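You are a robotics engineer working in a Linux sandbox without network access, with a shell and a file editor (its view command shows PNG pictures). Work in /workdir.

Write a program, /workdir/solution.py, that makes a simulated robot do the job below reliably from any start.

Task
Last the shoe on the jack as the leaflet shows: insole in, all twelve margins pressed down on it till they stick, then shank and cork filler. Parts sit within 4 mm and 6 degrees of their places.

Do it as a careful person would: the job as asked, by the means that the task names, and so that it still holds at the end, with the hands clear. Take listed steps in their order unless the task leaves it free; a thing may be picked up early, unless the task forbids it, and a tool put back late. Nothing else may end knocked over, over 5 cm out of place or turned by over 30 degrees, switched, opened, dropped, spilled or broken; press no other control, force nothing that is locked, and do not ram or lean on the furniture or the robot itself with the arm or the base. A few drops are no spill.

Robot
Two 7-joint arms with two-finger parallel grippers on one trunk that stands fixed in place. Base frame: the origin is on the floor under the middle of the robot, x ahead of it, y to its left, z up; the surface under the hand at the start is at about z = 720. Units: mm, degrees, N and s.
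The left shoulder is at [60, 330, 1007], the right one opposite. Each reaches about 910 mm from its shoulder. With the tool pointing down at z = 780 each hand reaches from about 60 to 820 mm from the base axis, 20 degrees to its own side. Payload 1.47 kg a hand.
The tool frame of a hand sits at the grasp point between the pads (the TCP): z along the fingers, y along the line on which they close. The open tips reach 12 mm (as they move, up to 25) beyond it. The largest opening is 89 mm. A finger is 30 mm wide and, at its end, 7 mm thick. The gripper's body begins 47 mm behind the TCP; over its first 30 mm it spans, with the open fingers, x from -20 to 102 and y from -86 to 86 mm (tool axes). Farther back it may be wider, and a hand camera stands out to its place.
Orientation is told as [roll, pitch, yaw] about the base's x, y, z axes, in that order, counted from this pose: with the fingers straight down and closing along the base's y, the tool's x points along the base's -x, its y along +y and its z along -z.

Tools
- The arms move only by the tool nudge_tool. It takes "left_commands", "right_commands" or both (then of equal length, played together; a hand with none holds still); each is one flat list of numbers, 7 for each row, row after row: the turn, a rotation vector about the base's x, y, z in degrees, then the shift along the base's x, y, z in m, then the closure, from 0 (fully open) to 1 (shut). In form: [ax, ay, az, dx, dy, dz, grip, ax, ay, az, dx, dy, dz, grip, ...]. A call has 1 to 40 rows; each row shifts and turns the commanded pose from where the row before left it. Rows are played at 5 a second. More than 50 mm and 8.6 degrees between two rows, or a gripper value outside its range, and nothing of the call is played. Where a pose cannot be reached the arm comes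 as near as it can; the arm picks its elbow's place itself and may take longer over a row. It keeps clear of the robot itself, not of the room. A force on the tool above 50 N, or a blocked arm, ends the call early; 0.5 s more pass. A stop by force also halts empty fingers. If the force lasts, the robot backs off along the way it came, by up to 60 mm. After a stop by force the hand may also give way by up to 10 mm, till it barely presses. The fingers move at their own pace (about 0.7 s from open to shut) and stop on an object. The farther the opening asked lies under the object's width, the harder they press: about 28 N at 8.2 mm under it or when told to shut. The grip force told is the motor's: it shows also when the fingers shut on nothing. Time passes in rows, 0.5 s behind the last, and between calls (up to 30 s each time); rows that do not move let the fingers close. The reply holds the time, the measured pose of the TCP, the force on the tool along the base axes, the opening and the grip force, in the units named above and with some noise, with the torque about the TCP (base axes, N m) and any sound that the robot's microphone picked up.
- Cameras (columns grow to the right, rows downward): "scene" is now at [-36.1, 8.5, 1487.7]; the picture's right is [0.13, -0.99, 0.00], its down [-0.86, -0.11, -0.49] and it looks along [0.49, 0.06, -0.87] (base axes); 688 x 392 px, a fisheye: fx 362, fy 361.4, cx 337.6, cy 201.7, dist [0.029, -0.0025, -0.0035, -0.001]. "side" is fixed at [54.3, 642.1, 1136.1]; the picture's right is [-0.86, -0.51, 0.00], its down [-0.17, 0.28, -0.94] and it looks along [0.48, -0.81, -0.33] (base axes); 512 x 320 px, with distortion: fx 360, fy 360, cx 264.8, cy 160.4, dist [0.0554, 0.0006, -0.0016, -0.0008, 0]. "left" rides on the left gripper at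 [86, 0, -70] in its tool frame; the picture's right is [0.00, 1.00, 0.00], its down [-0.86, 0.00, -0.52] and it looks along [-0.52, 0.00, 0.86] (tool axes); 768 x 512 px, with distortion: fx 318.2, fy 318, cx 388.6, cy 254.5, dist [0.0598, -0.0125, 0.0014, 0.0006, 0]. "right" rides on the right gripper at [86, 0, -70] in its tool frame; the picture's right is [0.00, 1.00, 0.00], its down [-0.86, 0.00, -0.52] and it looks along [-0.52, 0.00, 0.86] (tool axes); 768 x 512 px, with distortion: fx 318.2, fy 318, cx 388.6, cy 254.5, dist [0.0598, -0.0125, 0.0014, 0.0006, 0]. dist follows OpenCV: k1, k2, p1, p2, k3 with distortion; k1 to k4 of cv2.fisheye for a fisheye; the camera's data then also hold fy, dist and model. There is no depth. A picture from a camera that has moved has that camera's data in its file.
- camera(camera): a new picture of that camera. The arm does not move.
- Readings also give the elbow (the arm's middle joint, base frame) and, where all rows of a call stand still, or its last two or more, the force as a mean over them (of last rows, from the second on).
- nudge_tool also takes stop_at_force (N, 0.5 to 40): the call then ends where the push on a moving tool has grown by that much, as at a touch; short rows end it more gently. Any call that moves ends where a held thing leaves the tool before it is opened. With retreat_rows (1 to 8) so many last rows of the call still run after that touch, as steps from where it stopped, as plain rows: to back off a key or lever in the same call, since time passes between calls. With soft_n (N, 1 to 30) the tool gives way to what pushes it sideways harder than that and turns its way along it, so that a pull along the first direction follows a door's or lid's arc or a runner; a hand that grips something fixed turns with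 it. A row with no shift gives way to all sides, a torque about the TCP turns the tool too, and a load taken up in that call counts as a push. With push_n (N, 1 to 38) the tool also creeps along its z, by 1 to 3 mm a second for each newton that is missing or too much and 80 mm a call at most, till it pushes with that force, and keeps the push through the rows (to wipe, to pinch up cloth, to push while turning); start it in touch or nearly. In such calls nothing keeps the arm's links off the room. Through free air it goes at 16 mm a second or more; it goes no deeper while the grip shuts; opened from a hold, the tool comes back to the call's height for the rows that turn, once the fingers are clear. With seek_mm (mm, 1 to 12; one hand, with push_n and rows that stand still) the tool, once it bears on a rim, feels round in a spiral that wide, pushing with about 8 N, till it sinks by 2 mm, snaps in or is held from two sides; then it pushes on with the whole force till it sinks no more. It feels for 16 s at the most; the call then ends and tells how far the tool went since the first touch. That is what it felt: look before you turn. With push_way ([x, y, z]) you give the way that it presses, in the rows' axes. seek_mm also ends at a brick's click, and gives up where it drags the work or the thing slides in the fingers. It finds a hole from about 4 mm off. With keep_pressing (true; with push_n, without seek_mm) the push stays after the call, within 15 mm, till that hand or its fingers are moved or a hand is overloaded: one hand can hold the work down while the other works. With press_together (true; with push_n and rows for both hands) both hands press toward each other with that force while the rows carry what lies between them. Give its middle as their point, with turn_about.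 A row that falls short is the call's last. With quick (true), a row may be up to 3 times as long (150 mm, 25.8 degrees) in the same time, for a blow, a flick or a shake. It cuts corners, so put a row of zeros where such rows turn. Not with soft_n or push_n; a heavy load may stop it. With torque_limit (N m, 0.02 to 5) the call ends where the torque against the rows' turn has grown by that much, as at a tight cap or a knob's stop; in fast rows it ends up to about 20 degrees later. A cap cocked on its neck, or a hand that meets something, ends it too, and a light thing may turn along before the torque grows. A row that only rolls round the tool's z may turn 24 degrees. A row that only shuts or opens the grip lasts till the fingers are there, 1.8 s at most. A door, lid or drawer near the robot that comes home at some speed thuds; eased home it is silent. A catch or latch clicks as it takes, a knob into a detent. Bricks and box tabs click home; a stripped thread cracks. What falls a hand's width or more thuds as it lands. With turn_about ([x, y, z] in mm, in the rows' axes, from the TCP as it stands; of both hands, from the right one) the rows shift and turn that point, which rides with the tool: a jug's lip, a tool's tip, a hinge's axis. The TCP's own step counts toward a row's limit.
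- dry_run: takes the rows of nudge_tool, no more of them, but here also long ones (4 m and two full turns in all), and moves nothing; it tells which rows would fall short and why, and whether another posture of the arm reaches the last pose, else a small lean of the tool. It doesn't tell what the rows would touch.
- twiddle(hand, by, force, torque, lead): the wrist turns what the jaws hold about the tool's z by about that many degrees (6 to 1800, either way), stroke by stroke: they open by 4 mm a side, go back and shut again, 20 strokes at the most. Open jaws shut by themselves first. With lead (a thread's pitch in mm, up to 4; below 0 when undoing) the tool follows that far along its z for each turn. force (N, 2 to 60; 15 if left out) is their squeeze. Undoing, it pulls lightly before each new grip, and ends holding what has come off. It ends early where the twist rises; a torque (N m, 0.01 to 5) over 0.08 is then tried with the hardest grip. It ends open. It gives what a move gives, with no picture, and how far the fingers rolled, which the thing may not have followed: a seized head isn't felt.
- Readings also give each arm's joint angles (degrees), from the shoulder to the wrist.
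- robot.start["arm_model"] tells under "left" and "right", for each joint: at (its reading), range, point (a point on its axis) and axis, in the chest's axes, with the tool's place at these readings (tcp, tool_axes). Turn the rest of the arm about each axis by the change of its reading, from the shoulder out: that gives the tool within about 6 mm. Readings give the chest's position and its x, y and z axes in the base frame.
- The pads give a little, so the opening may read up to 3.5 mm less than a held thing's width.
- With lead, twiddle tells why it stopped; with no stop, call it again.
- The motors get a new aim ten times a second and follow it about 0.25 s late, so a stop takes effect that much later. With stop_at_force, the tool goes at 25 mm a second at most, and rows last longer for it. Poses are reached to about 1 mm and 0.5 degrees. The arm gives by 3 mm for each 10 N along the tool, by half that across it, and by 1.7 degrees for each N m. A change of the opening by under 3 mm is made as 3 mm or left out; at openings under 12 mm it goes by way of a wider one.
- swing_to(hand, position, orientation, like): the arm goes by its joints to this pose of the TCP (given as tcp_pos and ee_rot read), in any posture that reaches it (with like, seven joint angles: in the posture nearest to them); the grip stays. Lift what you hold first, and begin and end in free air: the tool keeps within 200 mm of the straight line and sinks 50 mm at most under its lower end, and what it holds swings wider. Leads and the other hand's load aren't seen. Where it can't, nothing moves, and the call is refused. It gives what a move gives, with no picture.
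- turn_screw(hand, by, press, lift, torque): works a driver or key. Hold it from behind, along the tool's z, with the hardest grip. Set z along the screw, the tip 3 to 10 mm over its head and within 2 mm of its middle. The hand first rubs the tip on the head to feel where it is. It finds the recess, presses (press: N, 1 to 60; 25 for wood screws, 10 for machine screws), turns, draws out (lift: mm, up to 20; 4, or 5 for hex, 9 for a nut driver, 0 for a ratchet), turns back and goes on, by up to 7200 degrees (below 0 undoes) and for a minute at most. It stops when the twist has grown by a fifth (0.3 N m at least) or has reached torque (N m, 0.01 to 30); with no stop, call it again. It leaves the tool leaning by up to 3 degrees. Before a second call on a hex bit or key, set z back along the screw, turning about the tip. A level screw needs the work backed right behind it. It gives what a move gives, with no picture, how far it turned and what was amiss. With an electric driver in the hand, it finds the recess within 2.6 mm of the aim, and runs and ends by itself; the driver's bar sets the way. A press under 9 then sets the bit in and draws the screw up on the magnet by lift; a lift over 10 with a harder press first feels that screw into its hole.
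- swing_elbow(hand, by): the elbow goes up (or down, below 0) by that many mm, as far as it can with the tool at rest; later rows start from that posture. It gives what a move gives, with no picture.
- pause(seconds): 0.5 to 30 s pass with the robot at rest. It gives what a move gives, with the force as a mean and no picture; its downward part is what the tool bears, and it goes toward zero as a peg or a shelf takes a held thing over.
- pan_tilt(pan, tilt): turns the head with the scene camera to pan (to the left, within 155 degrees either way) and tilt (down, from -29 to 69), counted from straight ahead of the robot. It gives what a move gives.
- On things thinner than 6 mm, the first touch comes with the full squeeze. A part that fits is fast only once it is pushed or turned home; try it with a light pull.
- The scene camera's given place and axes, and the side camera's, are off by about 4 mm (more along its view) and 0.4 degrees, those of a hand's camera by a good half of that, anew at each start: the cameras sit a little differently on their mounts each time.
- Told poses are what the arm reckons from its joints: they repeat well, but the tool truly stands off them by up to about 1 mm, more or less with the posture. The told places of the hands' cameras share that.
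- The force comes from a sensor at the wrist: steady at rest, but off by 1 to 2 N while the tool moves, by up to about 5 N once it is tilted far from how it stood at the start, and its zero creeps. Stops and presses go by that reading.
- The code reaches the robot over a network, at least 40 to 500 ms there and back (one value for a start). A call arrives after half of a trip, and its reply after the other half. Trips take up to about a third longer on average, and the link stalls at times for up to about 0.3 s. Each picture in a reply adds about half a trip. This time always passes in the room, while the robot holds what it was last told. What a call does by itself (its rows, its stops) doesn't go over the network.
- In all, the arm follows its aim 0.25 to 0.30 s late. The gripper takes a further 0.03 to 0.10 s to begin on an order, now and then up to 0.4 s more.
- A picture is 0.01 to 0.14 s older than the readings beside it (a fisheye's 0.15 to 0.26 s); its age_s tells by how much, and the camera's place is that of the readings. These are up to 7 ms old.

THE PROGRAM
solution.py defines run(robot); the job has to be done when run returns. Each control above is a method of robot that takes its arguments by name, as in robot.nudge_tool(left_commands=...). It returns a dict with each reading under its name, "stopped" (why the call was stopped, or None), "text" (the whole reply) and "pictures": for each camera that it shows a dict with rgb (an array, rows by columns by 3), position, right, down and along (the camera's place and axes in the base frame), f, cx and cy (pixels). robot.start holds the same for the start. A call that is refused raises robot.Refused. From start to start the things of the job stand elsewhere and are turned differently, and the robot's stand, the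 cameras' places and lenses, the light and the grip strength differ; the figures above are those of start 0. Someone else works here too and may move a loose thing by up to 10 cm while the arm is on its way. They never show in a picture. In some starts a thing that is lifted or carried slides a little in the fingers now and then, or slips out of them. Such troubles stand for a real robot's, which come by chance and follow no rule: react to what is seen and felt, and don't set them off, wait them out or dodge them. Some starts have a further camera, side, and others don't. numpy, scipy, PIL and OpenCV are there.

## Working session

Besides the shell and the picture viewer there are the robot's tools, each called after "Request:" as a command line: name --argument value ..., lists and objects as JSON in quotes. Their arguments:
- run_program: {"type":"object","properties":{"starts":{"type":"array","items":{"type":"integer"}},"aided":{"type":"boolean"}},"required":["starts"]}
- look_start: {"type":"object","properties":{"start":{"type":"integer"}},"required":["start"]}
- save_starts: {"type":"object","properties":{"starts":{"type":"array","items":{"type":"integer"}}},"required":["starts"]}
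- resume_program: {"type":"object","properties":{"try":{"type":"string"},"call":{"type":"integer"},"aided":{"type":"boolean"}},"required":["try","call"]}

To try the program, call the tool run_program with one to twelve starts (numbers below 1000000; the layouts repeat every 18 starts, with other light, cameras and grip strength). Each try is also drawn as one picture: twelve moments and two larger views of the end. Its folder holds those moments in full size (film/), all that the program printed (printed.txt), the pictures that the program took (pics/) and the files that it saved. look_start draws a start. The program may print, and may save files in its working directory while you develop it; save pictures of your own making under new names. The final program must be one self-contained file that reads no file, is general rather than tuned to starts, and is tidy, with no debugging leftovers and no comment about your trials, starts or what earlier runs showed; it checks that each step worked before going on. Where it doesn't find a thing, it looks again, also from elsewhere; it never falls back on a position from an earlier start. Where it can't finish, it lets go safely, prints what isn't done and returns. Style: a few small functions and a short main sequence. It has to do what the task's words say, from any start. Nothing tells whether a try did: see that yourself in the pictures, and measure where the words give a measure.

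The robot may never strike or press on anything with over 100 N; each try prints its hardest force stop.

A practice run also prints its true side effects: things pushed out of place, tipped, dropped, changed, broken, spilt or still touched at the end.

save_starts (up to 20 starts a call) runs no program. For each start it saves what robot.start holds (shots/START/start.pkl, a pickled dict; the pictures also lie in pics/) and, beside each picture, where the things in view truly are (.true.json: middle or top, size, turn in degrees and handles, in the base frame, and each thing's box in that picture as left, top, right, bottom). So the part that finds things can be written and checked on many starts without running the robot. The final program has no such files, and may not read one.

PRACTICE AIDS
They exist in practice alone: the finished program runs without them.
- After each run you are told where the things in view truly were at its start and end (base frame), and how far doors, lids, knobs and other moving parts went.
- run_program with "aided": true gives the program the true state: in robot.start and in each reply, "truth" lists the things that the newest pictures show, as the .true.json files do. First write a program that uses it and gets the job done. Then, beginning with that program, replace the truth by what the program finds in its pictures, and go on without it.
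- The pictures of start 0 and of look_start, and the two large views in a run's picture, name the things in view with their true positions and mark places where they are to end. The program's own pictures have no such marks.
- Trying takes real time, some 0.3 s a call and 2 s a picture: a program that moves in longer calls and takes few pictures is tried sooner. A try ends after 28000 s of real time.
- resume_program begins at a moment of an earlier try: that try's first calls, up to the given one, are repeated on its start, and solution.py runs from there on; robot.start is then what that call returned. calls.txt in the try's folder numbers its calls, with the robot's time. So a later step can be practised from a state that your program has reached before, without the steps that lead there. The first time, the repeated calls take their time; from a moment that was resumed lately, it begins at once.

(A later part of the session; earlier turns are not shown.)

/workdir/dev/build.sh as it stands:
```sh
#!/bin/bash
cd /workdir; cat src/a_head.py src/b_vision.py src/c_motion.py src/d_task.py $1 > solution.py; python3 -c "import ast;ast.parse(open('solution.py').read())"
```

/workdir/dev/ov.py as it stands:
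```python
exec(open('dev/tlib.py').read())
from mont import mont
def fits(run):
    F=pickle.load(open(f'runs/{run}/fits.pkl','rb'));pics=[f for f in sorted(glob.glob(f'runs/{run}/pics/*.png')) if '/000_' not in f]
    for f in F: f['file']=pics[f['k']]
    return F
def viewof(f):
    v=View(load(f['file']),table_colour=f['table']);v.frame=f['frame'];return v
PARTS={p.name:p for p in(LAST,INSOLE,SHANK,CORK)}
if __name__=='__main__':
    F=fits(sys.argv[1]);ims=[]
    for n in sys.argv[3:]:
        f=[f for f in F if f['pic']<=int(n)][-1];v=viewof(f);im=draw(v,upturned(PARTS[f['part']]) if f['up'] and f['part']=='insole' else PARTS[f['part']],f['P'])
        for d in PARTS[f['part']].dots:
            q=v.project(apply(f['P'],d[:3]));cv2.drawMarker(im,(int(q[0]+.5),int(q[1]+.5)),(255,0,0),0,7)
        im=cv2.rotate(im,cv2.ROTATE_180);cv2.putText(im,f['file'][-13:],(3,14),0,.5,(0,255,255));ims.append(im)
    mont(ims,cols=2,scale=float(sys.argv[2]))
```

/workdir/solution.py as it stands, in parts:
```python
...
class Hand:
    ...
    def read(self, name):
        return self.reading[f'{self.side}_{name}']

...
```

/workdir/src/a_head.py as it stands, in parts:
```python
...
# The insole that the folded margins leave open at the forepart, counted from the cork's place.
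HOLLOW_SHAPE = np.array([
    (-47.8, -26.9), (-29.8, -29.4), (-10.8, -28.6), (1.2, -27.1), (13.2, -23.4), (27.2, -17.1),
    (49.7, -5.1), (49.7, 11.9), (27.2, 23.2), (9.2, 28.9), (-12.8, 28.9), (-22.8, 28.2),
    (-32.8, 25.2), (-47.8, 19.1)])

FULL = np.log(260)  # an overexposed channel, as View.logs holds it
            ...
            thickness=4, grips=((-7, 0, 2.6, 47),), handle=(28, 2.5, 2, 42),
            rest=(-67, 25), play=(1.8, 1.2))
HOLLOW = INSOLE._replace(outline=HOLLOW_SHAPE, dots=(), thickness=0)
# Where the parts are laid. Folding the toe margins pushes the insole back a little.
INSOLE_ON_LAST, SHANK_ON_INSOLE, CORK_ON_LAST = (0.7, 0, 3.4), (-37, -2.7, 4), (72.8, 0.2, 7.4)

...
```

```bash
cd /workdir && sed -i 's/^src=open.*/exec(open("dev\/t_cork.py").read().rsplit("if __name__",1)[0])/' dev/t_hollow4.py && python3 dev/t_hollow4.py
```

```text
120012 cam [ 26.   1. 158.] ['215', '269'] true [-0.3  0. ] cork [ 0.16  0.9  -0.81 -0.38 -0.64  1.4 ]
    [ 0.   0.3  0.   0.  -0.   0. ] 0.67 m-t [0.5 0.6]
    [0.31 0.34 0.   0.   0.   0.  ] 0.68 m-t [0.2 0.6]
    [-0.9   0.4   1.87 -0.39 -0.    0.  ] 0.71 m-t [1.4 0.5]
    [-0.88  0.29  1.85 -0.45  0.1   0.93] 0.72 m-t [1.3 0.6]
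    later [ 0.16  0.9  -0.81 -0.38 -0.64  1.4 ]
120017 cam [ 24.   2. 157.] ['229', '267'] true [-1.3  0. ] cork [-1.27  2.09 -1.77  0.87 -0.76  1.39]
    [ 0.   1.5 -0.   0.  -0.   0. ] 0.72 m-t [0.  0.6]
    [-0.02  1.51 -0.    0.   -0.    0.  ] 0.72 m-t [0.1 0.6]
    [ 0.21  1.68 -1.24  0.61 -0.   -0.  ] 0.74 m-t [-0.2  0.4]
    [-1.42  1.3  -0.79  0.52 -3.2   1.91] 0.73 m-t [1.4 0.8]
    later [-1.27  2.09 -1.77  0.87 -0.76  1.39]
110020 cam [  7.  -9. 156.] ['257', '296'] true [-3.3 -1. ] cork [-1.56 -0.76 -1.73  0.59 -0.25  0.59]
    [-0.   -0.54  0.    0.    0.    0.  ] 0.72 m-t [1.7 0.8]
    [-0.13 -0.51  0.    0.   -0.    0.  ] 0.77 m-t [1.9 0.8]
    [-1.38 -0.68  1.34 -0.54 -0.    0.  ] 0.78 m-t [3.1 0.9]
    [-1.82 -0.49  1.71 -0.12 -2.19 -0.59] 0.72 m-t [3.4 0.8]
    later [-1.56 -0.76 -1.73  0.59 -0.25  0.59]
[0.13 1.91 2.61] [0.58 0.79 0.64]
```

```bash
cd /workdir && python3 - <<'E'
p='src/a_head.py'
s=open(p).read()
s=s.replace("(72.8, 0.2, 7.4)","(73.3, 0.2, 7.4)").replace("play=(1.8, 1.2))","play=(1.3, 1.2))")
old=s[s.index("HOLLOW_SHAPE = np"):s.index("\nFULL =")]
s=s.replace(old,"""HOLLOW_SHAPE = np.array([
    (-48.3, -26.9), (-30.3, -29.4), (-11.3, -28.6), (0.7, -27.1), (12.7, -23.4), (26.7, -17.1),
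    (49.2, -5.1), (49.2, 11.9), (26.7, 23.2), (8.7, 28.9), (-13.3, 28.9), (-23.3, 28.2),
    (-33.3, 25.2), (-48.3, 19.1)])
""")
open(p,'w').write(s)
E
bash dev/build.sh; diff /tmp/final_v12.py solution.py; cp -r src src_v13; cp solution.py /tmp/final_v13.py
```

```text
40,42c40,42
<     (-47.8, -26.9), (-29.8, -29.4), (-10.8, -28.6), (1.2, -27.1), (13.2, -23.4), (27.2, -17.1),
<     (49.7, -5.1), (49.7, 11.9), (27.2, 23.2), (9.2, 28.9), (-12.8, 28.9), (-22.8, 28.2),
<     (-32.8, 25.2), (-47.8, 19.1)])
---
>     (-48.3, -26.9), (-30.3, -29.4), (-11.3, -28.6), (0.7, -27.1), (12.7, -23.4), (26.7, -17.1),
>     (49.2, -5.1), (49.2, 11.9), (26.7, 23.2), (8.7, 28.9), (-13.3, 28.9), (-23.3, 28.2),
>     (-33.3, 25.2), (-48.3, 19.1)])
65c65
<             rest=(-67, 25), play=(1.8, 1.2))
---
>             rest=(-67, 25), play=(1.3, 1.2))
69c69
< INSOLE_ON_LAST, SHANK_ON_INSOLE, CORK_ON_LAST = (0.7, 0, 3.4), (-37, -2.7, 4), (72.8, 0.2, 7.4)
---
> INSOLE_ON_LAST, SHANK_ON_INSOLE, CORK_ON_LAST = (0.7, 0, 3.4), (-37, -2.7, 4), (73.3, 0.2, 7.4)
```

Request:
run_program --starts '[110020]'

```text
start 110020: the program ran to its end; ended at 515 s after 256 calls; force stops 0; side effects: none; picture: runs/069_start110020/film.png
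truly, at the start (base frame, mm): riveted insole board middle [496.0, 140.0, 754.0], turned 27.0 degrees; wooden shank middle [529.0, -76.0, 752.0], turned -21.0 degrees; cork filler middle [666.0, -129.0, 752.0], turned -21.0 degrees; jack shoe outer heel corner margin middle [434.0, -5.0, 847.0], turned to 102.0 degrees (shut 0.0, open 102.0); jack shoe inner heel corner margin middle [434.0, 56.0, 847.0], turned to 102.0 degrees (shut 0.0, open 102.0); jack shoe outer quarter margin middle [478.0, -11.0, 846.0], turned to 102.0 degrees (shut 0.0, open 102.0); jack shoe heel back margin middle [416.0, 25.0, 847.0], turned to 102.0 degrees (shut 0.0, open 102.0); jack shoe inner quarter margin middle [479.0, 59.0, 847.0], turned to 102.0 degrees (shut 0.0, open 102.0); jack shoe outer waist margin middle [543.0, -15.0, 847.0], turned to 102.0 degrees (shut 0.0, open 102.0); jack shoe inner waist margin middle [543.0, 57.0, 848.0], turned to 102.0 degrees (shut 0.0, open 102.0); jack shoe outer ball margin middle [614.0, -24.0, 848.0], turned to 102.0 degrees (shut 0.0, open 102.0); jack shoe inner ball margin middle [612.0, 72.0, 849.0], turned to 102.0 degrees (shut 0.0, open 102.0); insole rest middle [496.0, 141.0, 735.0], turned 27.0 degrees; jack shoe outer toe margin middle [675.0, -9.0, 847.0], turned to 102.0 degrees (shut 0.0, open 102.0); filler rest middle [603.0, -105.0, 735.0], turned -21.0 degrees; jack shoe inner toe margin middle [675.0, 64.0, 847.0], turned to 102.0 degrees (shut 0.0, open 102.0)
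truly, at the end (base frame, mm): riveted insole board middle [563.0, 25.0, 838.0], turned 0.0 degrees; wooden shank middle [525.0, 23.0, 839.0], turned 0.0 degrees; cork filler middle [635.0, 24.0, 839.0], turned 0.0 degrees; jack shoe inner heel corner margin middle [441.0, 43.0, 839.0], turned to 0.5 degrees (shut 0.0, open 102.0); jack shoe inner quarter margin middle [478.0, 46.0, 839.0], turned to 0.5 degrees (shut 0.0, open 102.0); jack shoe heel back margin middle [430.0, 25.0, 839.0], turned to 0.5 degrees (shut 0.0, open 102.0); jack shoe outer heel corner margin middle [441.0, 7.0, 839.0], turned to 0.5 degrees (shut 0.0, open 102.0); insole rest middle [496.0, 141.0, 735.0], turned 27.0 degrees; jack shoe inner waist margin middle [544.0, 43.0, 839.0], turned to 0.5 degrees (shut 0.0, open 102.0); jack shoe outer quarter margin middle [479.0, 1.0, 839.0], turned to 0.5 degrees (shut 0.0, open 102.0)
truly, parts that move: jack shoe outer heel corner margin turns from 0 (shut) to 102 (open) degrees: 102 at the start, -0 to 102 on the way, 0.5 at the end; jack shoe inner heel corner margin turns from 0 (shut) to 102 (open) degrees: 102 at the start, -0 to 102 on the way, 0.5 at the end; jack shoe outer quarter margin turns from 0 (shut) to 102 (open) degrees: 102 at the start, -0 to 102 on the way, 0.5 at the end; jack shoe heel back margin turns from 0 (shut) to 102 (open) degrees: 102 at the start, -0 to 102 on the way, 0.5 at the end; jack shoe inner quarter margin turns from 0 (shut) to 102 (open) degrees: 102 at the start, -0 to 102 on the way, 0.5 at the end; jack shoe outer waist margin turns from 0 (shut) to 102 (open) degrees: 102 at the start, -0 to 104.7 on the way, 0.5 at the end; jack shoe inner waist margin turns from 0 (shut) to 102 (open) degrees: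 102 at the start, -0 to 109.3 on the way, 0.5 at the end; jack shoe outer ball margin turns from 0 (shut) to 102 (open) degrees: 102 at the start, -0 to 102 on the way, 0.5 at the end
```

Request:
run_program --starts '[130016,130017,130018,130019,130021,130022,130023,130024,130026,130027,130028,130030]'

```text
start 130016: the program ran to its end; ended at 363 s after 234 calls; force stops 0; side effects: none; picture: runs/070_start130016/film.png
truly, at the start (base frame, mm): riveted insole board middle [376.0, 118.0, 754.0], turned 16.0 degrees; wooden shank middle [309.0, -188.0, 752.0], turned 0.0 degrees; cork filler middle [456.0, -189.0, 752.0], turned 0.0 degrees; jack shoe outer ball margin middle [464.0, -124.0, 848.0], turned to 102.0 degrees (shut 0.0, open 102.0); jack shoe outer waist margin middle [393.0, -115.0, 847.0], turned to 102.0 degrees (shut 0.0, open 102.0); jack shoe outer toe margin middle [525.0, -108.0, 847.0], turned to 102.0 degrees (shut 0.0, open 102.0); jack shoe outer quarter margin middle [329.0, -111.0, 846.0], turned to 102.0 degrees (shut 0.0, open 102.0); jack shoe inner waist margin middle [393.0, -42.0, 848.0], turned to 102.0 degrees (shut 0.0, open 102.0); jack shoe inner quarter margin middle [329.0, -41.0, 847.0], turned to 102.0 degrees (shut 0.0, open 102.0); jack shoe inner ball margin middle [462.0, -28.0, 849.0], turned to 102.0 degrees (shut 0.0, open 102.0); jack shoe toe tip margin middle [558.0, -72.0, 846.0], turned to 102.0 degrees (shut 0.0, open 102.0); jack shoe inner heel corner margin middle [284.0, -44.0, 847.0], turned to 102.0 degrees (shut 0.0, open 102.0); jack shoe outer heel corner margin middle [284.0, -105.0, 847.0], turned to 102.0 degrees (shut 0.0, open 102.0); jack shoe inner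 toe margin middle [525.0, -36.0, 847.0], turned to 102.0 degrees (shut 0.0, open 102.0); filler rest middle [389.0, -188.0, 735.0], turned 0.0 degrees; jack shoe heel back margin middle [266.0, -75.0, 847.0], turned to 102.0 degrees (shut 0.0, open 102.0)
truly, at the end (base frame, mm): riveted insole board middle [412.0, -75.0, 838.0], turned -1.0 degrees; wooden shank middle [375.0, -77.0, 839.0], turned -1.0 degrees; cork filler middle [484.0, -76.0, 839.0], turned 0.0 degrees; jack shoe outer quarter margin middle [329.0, -98.0, 839.0], turned to 0.5 degrees (shut 0.0, open 102.0); jack shoe outer waist margin middle [394.0, -102.0, 839.0], turned to 0.5 degrees (shut 0.0, open 102.0); jack shoe outer heel corner margin middle [291.0, -93.0, 839.0], turned to 0.5 degrees (shut 0.0, open 102.0); jack shoe outer ball margin middle [464.0, -109.0, 839.0], turned to 0.6 degrees (shut 0.0, open 102.0); jack shoe heel back margin middle [280.0, -75.0, 839.0], turned to 0.5 degrees (shut 0.0, open 102.0); filler rest middle [392.0, -201.0, 735.0], turned -3.0 degrees; jack shoe inner heel corner margin middle [291.0, -57.0, 839.0], turned to 0.5 degrees (shut 0.0, open 102.0); jack shoe inner quarter margin middle [328.0, -54.0, 839.0], turned to 0.5 degrees (shut 0.0, open 102.0); jack shoe inner waist margin middle [394.0, -57.0, 839.0], turned to 0.5 degrees (shut 0.0, open 102.0); lasted black shoe middle [515.0, 540.0, 786.0], turned -90.0 degrees; jack shoe outer toe margin middle [520.0, -97.0, 839.0], turned to 0.6 degrees (shut 0.0, open 102.0); jack shoe inner ball margin middle [465.0, -43.0, 839.0], turned to 0.5 degrees (shut 0.0, open 102.0); insole rest middle [375.0, 119.0, 735.0], turned 15.0 degrees
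truly, parts that move: jack shoe outer ball margin turns from 0 (shut) to 102 (open) degrees: 102 at the start, -0 to 102 on the way, 0.6 at the end; jack shoe outer waist margin turns from 0 (shut) to 102 (open) degrees: 102 at the start, -0 to 115.3 on the way, 0.5 at the end; jack shoe outer toe margin turns from 0 (shut) to 102 (open) degrees: 102 at the start, -0 to 102.1 on the way, 0.6 at the end; jack shoe outer quarter margin turns from 0 (shut) to 102 (open) degrees: 102 at the start, -0 to 102 on the way, 0.5 at the end; jack shoe inner waist margin turns from 0 (shut) to 102 (open) degrees: 102 at the start, -0 to 115.7 on the way, 0.5 at the end; jack shoe inner quarter margin turns from 0 (shut) to 102 (open) degrees: 102 at the start, -0 to 102.1 on the way, 0.5 at the end; jack shoe inner ball margin turns from 0 (shut) to 102 (open) degrees: 102 at the start, -0 to 102 on the way, 0.5 at the end; jack shoe toe tip margin turns from 0 (shut) to 102 (open) degrees: 102 at the start, -0 to 102 on the way, 0.6 at the end

start 130017: the program ran to its end; ended at 355 s after 220 calls; force stops 0; side effects: none; picture: runs/070_start130017/film.png
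truly, at the start (base frame, mm): riveted insole board middle [388.0, 123.0, 754.0], turned -12.0 degrees; wooden shank middle [389.0, -208.0, 752.0], turned -20.0 degrees; cork filler middle [527.0, -260.0, 752.0], turned -20.0 degrees; jack shoe inner ball margin middle [462.0, -28.0, 849.0], turned to 102.0 degrees (shut 0.0, open 102.0); jack shoe inner toe margin middle [525.0, -36.0, 847.0], turned to 102.0 degrees (shut 0.0, open 102.0); jack shoe inner waist margin middle [393.0, -43.0, 848.0], turned to 102.0 degrees (shut 0.0, open 102.0); jack shoe inner quarter margin middle [329.0, -41.0, 847.0], turned to 102.0 degrees (shut 0.0, open 102.0); jack shoe toe tip margin middle [558.0, -72.0, 846.0], turned to 102.0 degrees (shut 0.0, open 102.0); jack shoe outer toe margin middle [525.0, -109.0, 847.0], turned to 102.0 degrees (shut 0.0, open 102.0); jack shoe outer ball margin middle [464.0, -124.0, 848.0], turned to 102.0 degrees (shut 0.0, open 102.0); jack shoe outer waist margin middle [393.0, -115.0, 847.0], turned to 102.0 degrees (shut 0.0, open 102.0); jack shoe inner heel corner margin middle [284.0, -44.0, 847.0], turned to 102.0 degrees (shut 0.0, open 102.0); jack shoe outer quarter margin middle [328.0, -111.0, 846.0], turned to 102.0 degrees (shut 0.0, open 102.0); jack shoe heel back margin middle [266.0, -75.0, 847.0], turned to 102.0 degrees (shut 0.0, open 102.0); jack shoe outer heel corner margin middle [284.0, -105.0, 847.0], turned to 102.0 degrees (shut 0.0, open 102.0); insole rest middle [388.0, 123.0, 735.0], turned -12.0 degrees
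truly, at the end (base frame, mm): riveted insole board middle [412.0, -75.0, 838.0], turned 0.0 degrees; wooden shank middle [375.0, -76.0, 839.0], turned 0.0 degrees; cork filler middle [485.0, -76.0, 839.0], turned 0.0 degrees; jack shoe outer quarter margin middle [329.0, -99.0, 839.0], turned to 0.5 degrees (shut 0.0, open 102.0); jack shoe outer waist margin middle [394.0, -102.0, 839.0], turned to 0.5 degrees (shut 0.0, open 102.0); jack shoe outer heel corner margin middle [291.0, -93.0, 839.0], turned to 0.5 degrees (shut 0.0, open 102.0); jack shoe outer ball margin middle [464.0, -110.0, 839.0], turned to 0.5 degrees (shut 0.0, open 102.0); jack shoe heel back margin middle [280.0, -75.0, 839.0], turned to 0.5 degrees (shut 0.0, open 102.0); jack shoe inner heel corner margin middle [291.0, -57.0, 839.0], turned to 0.6 degrees (shut 0.0, open 102.0); jack shoe inner quarter margin middle [328.0, -54.0, 839.0], turned to 0.6 degrees (shut 0.0, open 102.0); filler rest middle [465.0, -236.0, 735.0], turned -21.0 degrees; jack shoe inner waist margin middle [394.0, -57.0, 839.0], turned to 0.5 degrees (shut 0.0, open 102.0); lasted black shoe middle [515.0, 540.0, 786.0], turned -90.0 degrees; jack shoe outer toe margin middle [520.0, -97.0, 839.0], turned to 0.5 degrees (shut 0.0, open 102.0); jack shoe inner ball margin middle [465.0, -43.0, 839.0], turned to 0.5 degrees (shut 0.0, open 102.0); insole rest middle [388.0, 123.0, 735.0], turned -12.0 degrees
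truly, parts that move: jack shoe inner ball margin turns from 0 (shut) to 102 (open) degrees: 102 at the start, -0 to 102 on the way, 0.5 at the end; jack shoe inner toe margin turns from 0 (shut) to 102 (open) degrees: 102 at the start, -0 to 102 on the way, 0.5 at the end; jack shoe inner waist margin turns from 0 (shut) to 102 (open) degrees: 102 at the start, -0 to 117.7 on the way, 0.5 at the end; jack shoe inner quarter margin turns from 0 (shut) to 102 (open) degrees: 102 at the start, -0 to 102 on the way, 0.6 at the end; jack shoe toe tip margin turns from 0 (shut) to 102 (open) degrees: 102 at the start, -0 to 102 on the way, 0.5 at the end; jack shoe outer toe margin turns from 0 (shut) to 102 (open) degrees: 102 at the start, -0 to 102 on the way, 0.5 at the end; jack shoe outer ball margin turns from 0 (shut) to 102 (open) degrees: 102 at the start, -0 to 102 on the way, 0.5 at the end; jack shoe outer waist margin turns from 0 (shut) to 102 (open) degrees: 102 at the start, -0 to 114.4 on the way, 0.5 at the end

start 130018: the program ran to its end; ended at 531 s after 317 calls; force stops 0; side effects: none; picture: runs/070_start130018/film.png
truly, at the start (base frame, mm): riveted insole board middle [496.0, 140.0, 754.0], turned 27.0 degrees; wooden shank middle [529.0, -75.0, 752.0], turned -21.0 degrees; cork filler middle [666.0, -129.0, 752.0], turned -21.0 degrees; jack shoe inner heel corner margin middle [434.0, 56.0, 847.0], turned to 102.0 degrees (shut 0.0, open 102.0); jack shoe heel back margin middle [416.0, 25.0, 847.0], turned to 102.0 degrees (shut 0.0, open 102.0); jack shoe inner quarter margin middle [479.0, 60.0, 847.0], turned to 102.0 degrees (shut 0.0, open 102.0); jack shoe outer heel corner margin middle [434.0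, -5.0, 847.0], turned to 102.0 degrees (shut 0.0, open 102.0); jack shoe outer quarter margin middle [478.0, -11.0, 846.0], turned to 102.0 degrees (shut 0.0, open 102.0); jack shoe inner waist margin middle [543.0, 58.0, 848.0], turned to 102.0 degrees (shut 0.0, open 102.0); jack shoe outer waist margin middle [543.0, -15.0, 847.0], turned to 102.0 degrees (shut 0.0, open 102.0); jack shoe inner ball margin middle [612.0, 72.0, 849.0], turned to 102.0 degrees (shut 0.0, open 102.0); jack shoe outer ball margin middle [614.0, -24.0, 848.0], turned to 102.0 degrees (shut 0.0, open 102.0); insole rest middle [496.0, 141.0, 735.0], turned 27.0 degrees; jack shoe inner toe margin middle [675.0, 64.0, 847.0], turned to 102.0 degrees (shut 0.0, open 102.0); jack shoe outer toe margin middle [675.0, -8.0, 847.0], turned to 102.0 degrees (shut 0.0, open 102.0); jack shoe toe tip margin middle [708.0, 28.0, 846.0], turned to 102.0 degrees (shut 0.0, open 102.0)
truly, at the end (base frame, mm): riveted insole board middle [562.0, 22.0, 838.0], turned -1.0 degrees; wooden shank middle [526.0, 20.0, 839.0], turned -1.0 degrees; cork filler middle [635.0, 25.0, 839.0], turned 0.0 degrees; jack shoe inner heel corner margin middle [441.0, 43.0, 839.0], turned to 0.5 degrees (shut 0.0, open 102.0); jack shoe inner quarter margin middle [478.0, 46.0, 839.0], turned to 0.5 degrees (shut 0.0, open 102.0); jack shoe heel back margin middle [430.0, 25.0, 839.0], turned to 0.5 degrees (shut 0.0, open 102.0); jack shoe outer heel corner margin middle [441.0, 7.0, 839.0], turned to 0.5 degrees (shut 0.0, open 102.0); insole rest middle [496.0, 141.0, 735.0], turned 27.0 degrees; jack shoe inner waist margin middle [544.0, 43.0, 839.0], turned to 0.5 degrees (shut 0.0, open 102.0); jack shoe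 outer quarter margin middle [479.0, 2.0, 839.0], turned to 0.5 degrees (shut 0.0, open 102.0)
truly, parts that move: jack shoe inner heel corner margin turns from 0 (shut) to 102 (open) degrees: 102 at the start, -0 to 102 on the way, 0.5 at the end; jack shoe heel back margin turns from 0 (shut) to 102 (open) degrees: 102 at the start, -0 to 102 on the way, 0.5 at the end; jack shoe inner quarter margin turns from 0 (shut) to 102 (open) degrees: 102 at the start, -0 to 102 on the way, 0.5 at the end; jack shoe outer heel corner margin turns from 0 (shut) to 102 (open) degrees: 102 at the start, -0 to 102 on the way, 0.5 at the end; jack shoe outer quarter margin turns from 0 (shut) to 102 (open) degrees: 102 at the start, -0 to 102 on the way, 0.5 at the end; jack shoe inner waist margin turns from 0 (shut) to 102 (open) degrees: 102 at the start, -0 to 104 on the way, 0.5 at the end; jack shoe outer waist margin turns from 0 (shut) to 102 (open) degrees: 102 at the start, -0 to 105.3 on the way, 0.5 at the end; jack shoe inner ball margin turns from 0 (shut) to 102 (open) degrees: 102 at the start, -0 to 102 on the way, 0.5 at the end

start 130019: the program ran to its end; ended at 446 s after 235 calls; force stops 0; side effects: none; picture: runs/070_start130019/film.png
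truly, at the start (base frame, mm): riveted insole board middle [466.0, 224.0, 754.0], turned -22.0 degrees; wooden shank middle [323.0, 6.0, 752.0], turned -28.0 degrees; cork filler middle [452.0, -63.0, 752.0], turned -28.0 degrees; jack shoe outer quarter margin middle [378.0, 39.0, 846.0], turned to 102.0 degrees (shut 0.0, open 102.0); jack shoe outer waist margin middle [443.0, 35.0, 847.0], turned to 102.0 degrees (shut 0.0, open 102.0); jack shoe outer heel corner margin middle [334.0, 45.0, 847.0], turned to 102.0 degrees (shut 0.0, open 102.0); jack shoe outer ball margin middle [514.0, 26.0, 848.0], turned to 102.0 degrees (shut 0.0, open 102.0); jack shoe heel back margin middle [316.0, 75.0, 847.0], turned to 102.0 degrees (shut 0.0, open 102.0); jack shoe inner quarter margin middle [379.0, 109.0, 847.0], turned to 102.0 degrees (shut 0.0, open 102.0); jack shoe inner heel corner margin middle [334.0, 106.0, 847.0], turned to 102.0 degrees (shut 0.0, open 102.0); jack shoe inner waist margin middle [443.0, 107.0, 848.0], turned to 102.0 degrees (shut 0.0, open 102.0); jack shoe outer toe margin middle [575.0, 41.0, 847.0], turned to 102.0 degrees (shut 0.0, open 102.0); lasted black shoe middle [565.0, 690.0, 786.0], turned -90.0 degrees; jack shoe inner ball margin middle [512.0, 122.0, 849.0], turned to 102.0 degrees (shut 0.0, open 102.0); filler rest middle [393.0, -32.0, 735.0], turned -28.0 degrees; jack shoe inner toe margin middle [575.0, 114.0, 847.0], turned to 102.0 degrees (shut 0.0, open 102.0)
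truly, at the end (base frame, mm): riveted insole board middle [463.0, 74.0, 838.0], turned -1.0 degrees; wooden shank middle [426.0, 72.0, 839.0], turned -1.0 degrees; cork filler middle [535.0, 74.0, 839.0], turned -1.0 degrees; jack shoe inner heel corner margin middle [341.0, 93.0, 839.0], turned to 0.5 degrees (shut 0.0, open 102.0); jack shoe inner quarter margin middle [378.0, 96.0, 839.0], turned to 0.5 degrees (shut 0.0, open 102.0); jack shoe heel back margin middle [330.0, 75.0, 839.0], turned to 0.5 degrees (shut 0.0, open 102.0); jack shoe inner waist margin middle [444.0, 93.0, 839.0], turned to 0.5 degrees (shut 0.0, open 102.0); jack shoe outer heel corner margin middle [341.0, 57.0, 839.0], turned to 0.5 degrees (shut 0.0, open 102.0); jack shoe outer quarter margin middle [379.0, 51.0, 839.0], turned to 0.5 degrees (shut 0.0, open 102.0); insole rest middle [466.0, 225.0, 735.0], turned -22.0 degrees; jack shoe inner ball margin middle [515.0, 107.0, 839.0], turned to 0.5 degrees (shut 0.0, open 102.0); jack shoe outer waist margin middle [444.0, 48.0, 839.0], turned to 0.5 degrees (shut 0.0, open 102.0); jack shoe inner toe margin middle [570.0, 102.0, 839.0], turned to 0.5 degrees (shut 0.0, open 102.0); jack shoe outer ball margin middle [514.0, 40.0, 839.0], turned to 0.5 degrees (shut 0.0, open 102.0); jack shoe toe tip margin middle [596.0, 78.0, 839.0], turned to 0.6 degrees (shut 0.0, open 102.0); jack shoe outer toe margin middle [570.0, 53.0, 839.0], turned to 0.5 degrees (shut 0.0, open 102.0)
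truly, parts that move: jack shoe outer quarter margin turns from 0 (shut) to 102 (open) degrees: 102 at the start, -0 to 102 on the way, 0.5 at the end; jack shoe outer waist margin turns from 0 (shut) to 102 (open) degrees: 102 at the start, -0 to 105.7 on the way, 0.5 at the end; jack shoe outer heel corner margin turns from 0 (shut) to 102 (open) degrees: 102 at the start, -0 to 102 on the way, 0.5 at the end; jack shoe outer ball margin turns from 0 (shut) to 102 (open) degrees: 102 at the start, -0 to 102 on the way, 0.5 at the end; jack shoe heel back margin turns from 0 (shut) to 102 (open) degrees: 102 at the start, -0 to 102 on the way, 0.5 at the end; jack shoe inner quarter margin turns from 0 (shut) to 102 (open) degrees: 102 at the start, -0 to 102 on the way, 0.5 at the end; jack shoe inner heel corner margin turns from 0 (shut) to 102 (open) degrees: 102 at the start, -0 to 102 on the way, 0.5 at the end; jack shoe inner waist margin turns from 0 (shut) to 102 (open) degrees: 102 at the start, -0 to 109.2 on the way, 0.5 at the end

start 130021: the program ran to its end; ended at 382 s after 254 calls; force stops 0; side effects: none; picture: runs/070_start130021/film.png
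truly, at the start (base frame, mm): riveted insole board middle [731.0, 107.0, 754.0], turned -30.0 degrees; wooden shank middle [475.0, -101.0, 752.0], turned -16.0 degrees; cork filler middle [616.0, -143.0, 752.0], turned -16.0 degrees; jack shoe heel back margin middle [524.0, 77.0, 847.0], turned to 102.0 degrees (shut 0.0, open 102.0); jack shoe outer heel corner margin middle [515.0, 43.0, 847.0], turned to 102.0 degrees (shut 0.0, open 102.0); jack shoe inner heel corner margin middle [558.0, 86.0, 847.0], turned to 102.0 degrees (shut 0.0, open 102.0); jack shoe outer quarter margin middle [543.0, 7.0, 846.0], turned to 102.0 degrees (shut 0.0, open 102.0); jack shoe inner quarter margin middle [593.0, 57.0, 847.0], turned to 102.0 degrees (shut 0.0, open 102.0); jack shoe outer waist margin middle [585.0, -41.0, 847.0], turned to 102.0 degrees (shut 0.0, open 102.0); jack shoe outer ball margin middle [629.0, -98.0, 848.0], turned to 102.0 degrees (shut 0.0, open 102.0); jack shoe inner waist margin middle [637.0, 10.0, 848.0], turned to 102.0 degrees (shut 0.0, open 102.0); jack shoe outer toe margin middle [684.0, -130.0, 847.0], turned to 102.0 degrees (shut 0.0, open 102.0); filler rest middle [552.0, -124.0, 735.0], turned -16.0 degrees; jack shoe inner ball margin middle [696.0, -28.0, 849.0], turned to 102.0 degrees (shut 0.0, open 102.0)
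truly, at the end (base frame, mm): riveted insole board middle [625.0, -27.0, 838.0], turned -45.0 degrees; wooden shank middle [598.0, -2.0, 839.0], turned -45.0 degrees; cork filler middle [678.0, -79.0, 839.0], turned -45.0 degrees; jack shoe heel back margin middle [534.0, 67.0, 839.0], turned to 0.5 degrees (shut 0.0, open 102.0); jack shoe inner heel corner margin middle [554.0, 73.0, 839.0], turned to 0.5 degrees (shut 0.0, open 102.0); jack shoe outer heel corner margin middle [528.0, 47.0, 839.0], turned to 0.5 degrees (shut 0.0, open 102.0); filler rest middle [530.0, -129.0, 735.0], turned -16.0 degrees
truly, parts that move: jack shoe heel back margin turns from 0 (shut) to 102 (open) degrees: 102 at the start, -0 to 102 on the way, 0.5 at the end; jack shoe outer heel corner margin turns from 0 (shut) to 102 (open) degrees: 102 at the start, -0 to 102.5 on the way, 0.5 at the end; jack shoe inner heel corner margin turns from 0 (shut) to 102 (open) degrees: 102 at the start, -0 to 102 on the way, 0.5 at the end; jack shoe outer quarter margin turns from 0 (shut) to 102 (open) degrees: 102 at the start, -0 to 102 on the way, 0.5 at the end; jack shoe inner quarter margin turns from 0 (shut) to 102 (open) degrees: 102 at the start, -0 to 102 on the way, 0.5 at the end; jack shoe outer waist margin turns from 0 (shut) to 102 (open) degrees: 102 at the start, -0 to 102 on the way, 0.5 at the end; jack shoe outer ball margin turns from 0 (shut) to 102 (open) degrees: 102 at the start, -0 to 102 on the way, 0.5 at the end; jack shoe inner waist margin turns from 0 (shut) to 102 (open) degrees: 102 at the start, -0 to 102 on the way, -0 at the end

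start 130022: the program ran to its end; ended at 383 s after 220 calls; force stops 0; side effects: none; picture: runs/070_start130022/film.png
truly, at the start (base frame, mm): riveted insole board middle [458.0, 168.0, 754.0], turned -10.0 degrees; wooden shank middle [414.0, -150.0, 752.0], turned -25.0 degrees; cork filler middle [547.0, -213.0, 752.0], turned -25.0 degrees; jack shoe outer quarter margin middle [428.0, -61.0, 846.0], turned to 102.0 degrees (shut 0.0, open 102.0); jack shoe outer heel corner margin middle [384.0, -55.0, 847.0], turned to 102.0 degrees (shut 0.0, open 102.0); jack shoe outer waist margin middle [493.0, -65.0, 847.0], turned to 102.0 degrees (shut 0.0, open 102.0); jack shoe heel back margin middle [366.0, -25.0, 847.0], turned to 102.0 degrees (shut 0.0, open 102.0); jack shoe outer ball margin middle [564.0, -74.0, 848.0], turned to 102.0 degrees (shut 0.0, open 102.0); jack shoe inner heel corner margin middle [384.0, 6.0, 847.0], turned to 102.0 degrees (shut 0.0, open 102.0); jack shoe inner quarter margin middle [429.0, 9.0, 847.0], turned to 102.0 degrees (shut 0.0, open 102.0); jack shoe inner waist margin middle [493.0, 8.0, 848.0], turned to 102.0 degrees (shut 0.0, open 102.0); filler rest middle [486.0, -184.0, 735.0], turned -25.0 degrees; jack shoe outer toe margin middle [625.0, -58.0, 847.0], turned to 102.0 degrees (shut 0.0, open 102.0); jack shoe inner ball margin middle [562.0, 22.0, 849.0], turned to 102.0 degrees (shut 0.0, open 102.0); jack shoe inner toe margin middle [625.0, 14.0, 847.0], turned to 102.0 degrees (shut 0.0, open 102.0); jack shoe toe tip margin middle [658.0, -22.0, 846.0], turned to 102.0 degrees (shut 0.0, open 102.0)
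truly, at the end (base frame, mm): riveted insole board middle [513.0, -26.0, 838.0], turned 0.0 degrees; wooden shank middle [476.0, -27.0, 839.0], turned 0.0 degrees; cork filler middle [587.0, -26.0, 839.0], turned -1.0 degrees; jack shoe outer heel corner margin middle [391.0, -43.0, 839.0], turned to 0.5 degrees (shut 0.0, open 102.0); jack shoe outer quarter margin middle [429.0, -48.0, 839.0], turned to 0.5 degrees (shut 0.0, open 102.0); jack shoe heel back margin middle [380.0, -25.0, 839.0], turned to 0.5 degrees (shut 0.0, open 102.0); insole rest middle [458.0, 169.0, 735.0], turned -10.0 degrees; filler rest middle [486.0, -184.0, 735.0], turned -25.0 degrees; jack shoe outer waist margin middle [494.0, -52.0, 839.0], turned to 0.5 degrees (shut 0.0, open 102.0); jack shoe inner heel corner margin middle [391.0, -7.0, 839.0], turned to 0.5 degrees (shut 0.0, open 102.0); jack shoe inner quarter margin middle [428.0, -4.0, 839.0], turned to 0.6 degrees (shut 0.0, open 102.0); jack shoe outer ball margin middle [564.0, -59.0, 839.0], turned to 0.5 degrees (shut 0.0, open 102.0); jack shoe inner waist margin middle [494.0, -7.0, 839.0], turned to 0.5 degrees (shut 0.0, open 102.0)
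truly, parts that move: jack shoe outer quarter margin turns from 0 (shut) to 102 (open) degrees: 102 at the start, -0 to 102 on the way, 0.5 at the end; jack shoe outer heel corner margin turns from 0 (shut) to 102 (open) degrees: 102 at the start, -0 to 102 on the way, 0.5 at the end; jack shoe outer waist margin turns from 0 (shut) to 102 (open) degrees: 102 at the start, -0 to 105.6 on the way, 0.5 at the end; jack shoe heel back margin turns from 0 (shut) to 102 (open) degrees: 102 at the start, 0 to 102 on the way, 0.5 at the end; jack shoe outer ball margin turns from 0 (shut) to 102 (open) degrees: 102 at the start, -0 to 102 on the way, 0.5 at the end; jack shoe inner heel corner margin turns from 0 (shut) to 102 (open) degrees: 102 at the start, -0 to 102 on the way, 0.5 at the end; jack shoe inner quarter margin turns from 0 (shut) to 102 (open) degrees: 102 at the start, -0 to 102 on the way, 0.6 at the end; jack shoe inner waist margin turns from 0 (shut) to 102 (open) degrees: 102 at the start, -0 to 105.9 on the way, 0.5 at the end

start 130023: the program ran to its end; ended at 461 s after 228 calls; force stops 0; side effects: none; picture: runs/070_start130023/film.png
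truly, at the start (base frame, mm): riveted insole board middle [591.0, 155.0, 754.0], turned -25.0 degrees; wooden shank middle [511.0, -79.0, 752.0], turned -33.0 degrees; cork filler middle [635.0, -160.0, 752.0], turned -33.0 degrees; jack shoe inner heel corner margin middle [434.0, 56.0, 847.0], turned to 102.0 degrees (shut 0.0, open 102.0); jack shoe inner quarter margin middle [479.0, 60.0, 847.0], turned to 102.0 degrees (shut 0.0, open 102.0); jack shoe heel back margin middle [416.0, 25.0, 847.0], turned to 102.0 degrees (shut 0.0, open 102.0); jack shoe inner waist margin middle [543.0, 58.0, 848.0], turned to 102.0 degrees (shut 0.0, open 102.0); jack shoe outer heel corner margin middle [434.0, -5.0, 847.0], turned to 102.0 degrees (shut 0.0, open 102.0); jack shoe outer quarter margin middle [478.0, -11.0, 846.0], turned to 102.0 degrees (shut 0.0, open 102.0); jack shoe inner ball margin middle [612.0, 72.0, 849.0], turned to 102.0 degrees (shut 0.0, open 102.0); jack shoe outer waist margin middle [543.0, -15.0, 847.0], turned to 102.0 degrees (shut 0.0, open 102.0); jack shoe inner toe margin middle [675.0, 64.0, 847.0], turned to 102.0 degrees (shut 0.0, open 102.0); jack shoe outer ball margin middle [614.0, -24.0, 848.0], turned to 102.0 degrees (shut 0.0, open 102.0); insole rest middle [591.0, 156.0, 735.0], turned -25.0 degrees; jack shoe outer toe margin middle [675.0, -8.0, 847.0], turned to 102.0 degrees (shut 0.0, open 102.0); filler rest middle [579.0, -123.0, 735.0], turned -33.0 degrees
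truly, at the end (base frame, mm): riveted insole board middle [564.0, 25.0, 838.0], turned 0.0 degrees; wooden shank middle [527.0, 23.0, 839.0], turned 0.0 degrees; cork filler middle [634.0, 25.0, 839.0], turned 1.0 degrees; jack shoe inner heel corner margin middle [441.0, 43.0, 839.0], turned to 0.5 degrees (shut 0.0, open 102.0); jack shoe inner quarter margin middle [478.0, 46.0, 839.0], turned to 0.5 degrees (shut 0.0, open 102.0); jack shoe heel back margin middle [430.0, 25.0, 839.0], turned to 0.5 degrees (shut 0.0, open 102.0); jack shoe outer heel corner margin middle [441.0, 7.0, 839.0], turned to 0.5 degrees (shut 0.0, open 102.0); jack shoe inner waist margin middle [544.0, 43.0, 839.0], turned to 0.5 degrees (shut 0.0, open 102.0); jack shoe outer quarter margin middle [479.0, 2.0, 839.0], turned to 0.5 degrees (shut 0.0, open 102.0)
truly, parts that move: jack shoe inner heel corner margin turns from 0 (shut) to 102 (open) degrees: 102 at the start, -0 to 102 on the way, 0.5 at the end; jack shoe inner quarter margin turns from 0 (shut) to 102 (open) degrees: 102 at the start, -0 to 102 on the way, 0.5 at the end; jack shoe heel back margin turns from 0 (shut) to 102 (open) degrees: 102 at the start, -0 to 102 on the way, 0.5 at the end; jack shoe inner waist margin turns from 0 (shut) to 102 (open) degrees: 102 at the start, -0 to 114.1 on the way, 0.5 at the end; jack shoe outer heel corner margin turns from 0 (shut) to 102 (open) degrees: 102 at the start, -0 to 102 on the way, 0.5 at the end; jack shoe outer quarter margin turns from 0 (shut) to 102 (open) degrees: 102 at the start, -0 to 102 on the way, 0.5 at the end; jack shoe inner ball margin turns from 0 (shut) to 102 (open) degrees: 102 at the start, -0 to 102 on the way, 0.5 at the end; jack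 shoe outer waist margin turns from 0 (shut) to 102 (open) degrees: 102 at the start, -0 to 115.6 on the way, 0.5 at the end

start 130024: the program ran to its end; ended at 350 s after 219 calls; force stops 0; side effects: none; picture: runs/070_start130024/film.png
truly, at the start (base frame, mm): riveted insole board middle [437.0, 177.0, 754.0], turned 14.0 degrees; wooden shank middle [395.0, -124.0, 752.0], turned -19.0 degrees; cork filler middle [533.0, -173.0, 752.0], turned -19.0 degrees; jack shoe inner waist margin middle [443.0, 58.0, 848.0], turned to 102.0 degrees (shut 0.0, open 102.0); jack shoe inner quarter margin middle [379.0, 59.0, 847.0], turned to 102.0 degrees (shut 0.0, open 102.0); jack shoe inner ball margin middle [512.0, 72.0, 849.0], turned to 102.0 degrees (shut 0.0, open 102.0); jack shoe inner heel corner margin middle [334.0, 56.0, 847.0], turned to 102.0 degrees (shut 0.0, open 102.0); jack shoe heel back margin middle [316.0, 25.0, 847.0], turned to 102.0 degrees (shut 0.0, open 102.0); jack shoe inner toe margin middle [575.0, 64.0, 847.0], turned to 102.0 degrees (shut 0.0, open 102.0); jack shoe outer quarter margin middle [378.0, -11.0, 846.0], turned to 102.0 degrees (shut 0.0, open 102.0); jack shoe outer waist margin middle [443.0, -15.0, 847.0], turned to 102.0 degrees (shut 0.0, open 102.0); jack shoe outer ball margin middle [514.0, -24.0, 848.0], turned to 102.0 degrees (shut 0.0, open 102.0); jack shoe outer heel corner margin middle [334.0, -5.0, 847.0], turned to 102.0 degrees (shut 0.0, open 102.0); jack shoe toe tip margin middle [608.0, 28.0, 846.0], turned to 102.0 degrees (shut 0.0, open 102.0); jack shoe outer toe margin middle [575.0, -8.0, 847.0], turned to 102.0 degrees (shut 0.0, open 102.0); insole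 rest middle [437.0, 177.0, 735.0], turned 14.0 degrees
truly, at the end (base frame, mm): riveted insole board middle [463.0, 24.0, 838.0], turned 0.0 degrees; wooden shank middle [426.0, 22.0, 839.0], turned 0.0 degrees; cork filler middle [535.0, 23.0, 839.0], turned 0.0 degrees; jack shoe inner heel corner margin middle [341.0, 43.0, 839.0], turned to 0.6 degrees (shut 0.0, open 102.0); jack shoe inner quarter margin middle [378.0, 46.0, 839.0], turned to 0.5 degrees (shut 0.0, open 102.0); insole rest middle [438.0, 176.0, 735.0], turned 14.0 degrees; jack shoe heel back margin middle [330.0, 25.0, 839.0], turned to 0.5 degrees (shut 0.0, open 102.0); jack shoe inner waist margin middle [444.0, 43.0, 839.0], turned to 0.5 degrees (shut 0.0, open 102.0); filler rest middle [470.0, -151.0, 735.0], turned -19.0 degrees; jack shoe outer heel corner margin middle [341.0, 7.0, 839.0], turned to 0.6 degrees (shut 0.0, open 102.0); jack shoe inner ball margin middle [515.0, 57.0, 839.0], turned to 0.5 degrees (shut 0.0, open 102.0); jack shoe outer quarter margin middle [379.0, 2.0, 839.0], turned to 0.5 degrees (shut 0.0, open 102.0); jack shoe outer waist margin middle [444.0, -2.0, 839.0], turned to 0.5 degrees (shut 0.0, open 102.0); jack shoe inner toe margin middle [570.0, 52.0, 839.0], turned to 0.5 degrees (shut 0.0, open 102.0); jack shoe outer ball margin middle [514.0, -9.0, 839.0], turned to 0.5 degrees (shut 0.0, open 102.0)
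truly, parts that move: jack shoe inner waist margin turns from 0 (shut) to 102 (open) degrees: 102 at the start, -0 to 111.1 on the way, 0.5 at the end; jack shoe inner quarter margin turns from 0 (shut) to 102 (open) degrees: 102 at the start, -0 to 102 on the way, 0.5 at the end; jack shoe inner ball margin turns from 0 (shut) to 102 (open) degrees: 102 at the start, -0 to 102 on the way, 0.5 at the end; jack shoe inner heel corner margin turns from 0 (shut) to 102 (open) degrees: 102 at the start, -0 to 102 on the way, 0.6 at the end; jack shoe heel back margin turns from 0 (shut) to 102 (open) degrees: 102 at the start, -0 to 102 on the way, 0.5 at the end; jack shoe inner toe margin turns from 0 (shut) to 102 (open) degrees: 102 at the start, -0 to 102 on the way, 0.5 at the end; jack shoe outer quarter margin turns from 0 (shut) to 102 (open) degrees: 102 at the start, -0 to 102 on the way, 0.5 at the end; jack shoe outer waist margin turns from 0 (shut) to 102 (open) degrees: 102 at the start, -0 to 110.1 on the way, 0.5 at the end

start 130026: the program ran to its end; ended at 432 s after 270 calls; force stops 0; side effects: none; picture: runs/070_start130026/film.png
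truly, at the start (base frame, mm): riveted insole board middle [586.0, 17.0, 754.0], turned -38.0 degrees; wooden shank middle [361.0, -118.0, 752.0], turned -22.0 degrees; cork filler middle [497.0, -174.0, 752.0], turned -22.0 degrees; jack shoe outer ball margin middle [559.0, -168.0, 848.0], turned to 102.0 degrees (shut 0.0, open 102.0); jack shoe inner heel corner margin middle [488.0, 15.0, 847.0], turned to 102.0 degrees (shut 0.0, open 102.0); jack shoe inner quarter margin middle [522.0, -14.0, 847.0], turned to 102.0 degrees (shut 0.0, open 102.0); jack shoe heel back margin middle [453.0, 6.0, 847.0], turned to 102.0 degrees (shut 0.0, open 102.0); jack shoe outer waist margin middle [515.0, -111.0, 847.0], turned to 102.0 degrees (shut 0.0, open 102.0); jack shoe outer toe margin middle [613.0, -201.0, 847.0], turned to 102.0 degrees (shut 0.0, open 102.0); jack shoe outer heel corner margin middle [445.0, -28.0, 847.0], turned to 102.0 degrees (shut 0.0, open 102.0); jack shoe inner waist margin middle [566.0, -61.0, 848.0], turned to 102.0 degrees (shut 0.0, open 102.0); jack shoe outer quarter margin middle [472.0, -63.0, 846.0], turned to 102.0 degrees (shut 0.0, open 102.0); jack shoe toe tip margin middle [662.0, -198.0, 846.0], turned to 102.0 degrees (shut 0.0, open 102.0); jack shoe inner ball margin middle [625.0, -99.0, 849.0], turned to 102.0 degrees (shut 0.0, open 102.0); jack shoe inner toe margin middle [664.0, -149.0, 847.0], turned to 102.0 degrees (shut 0.0, open 102.0); filler rest middle [435.0, -149.0, 735.0], turned -22.0 degrees
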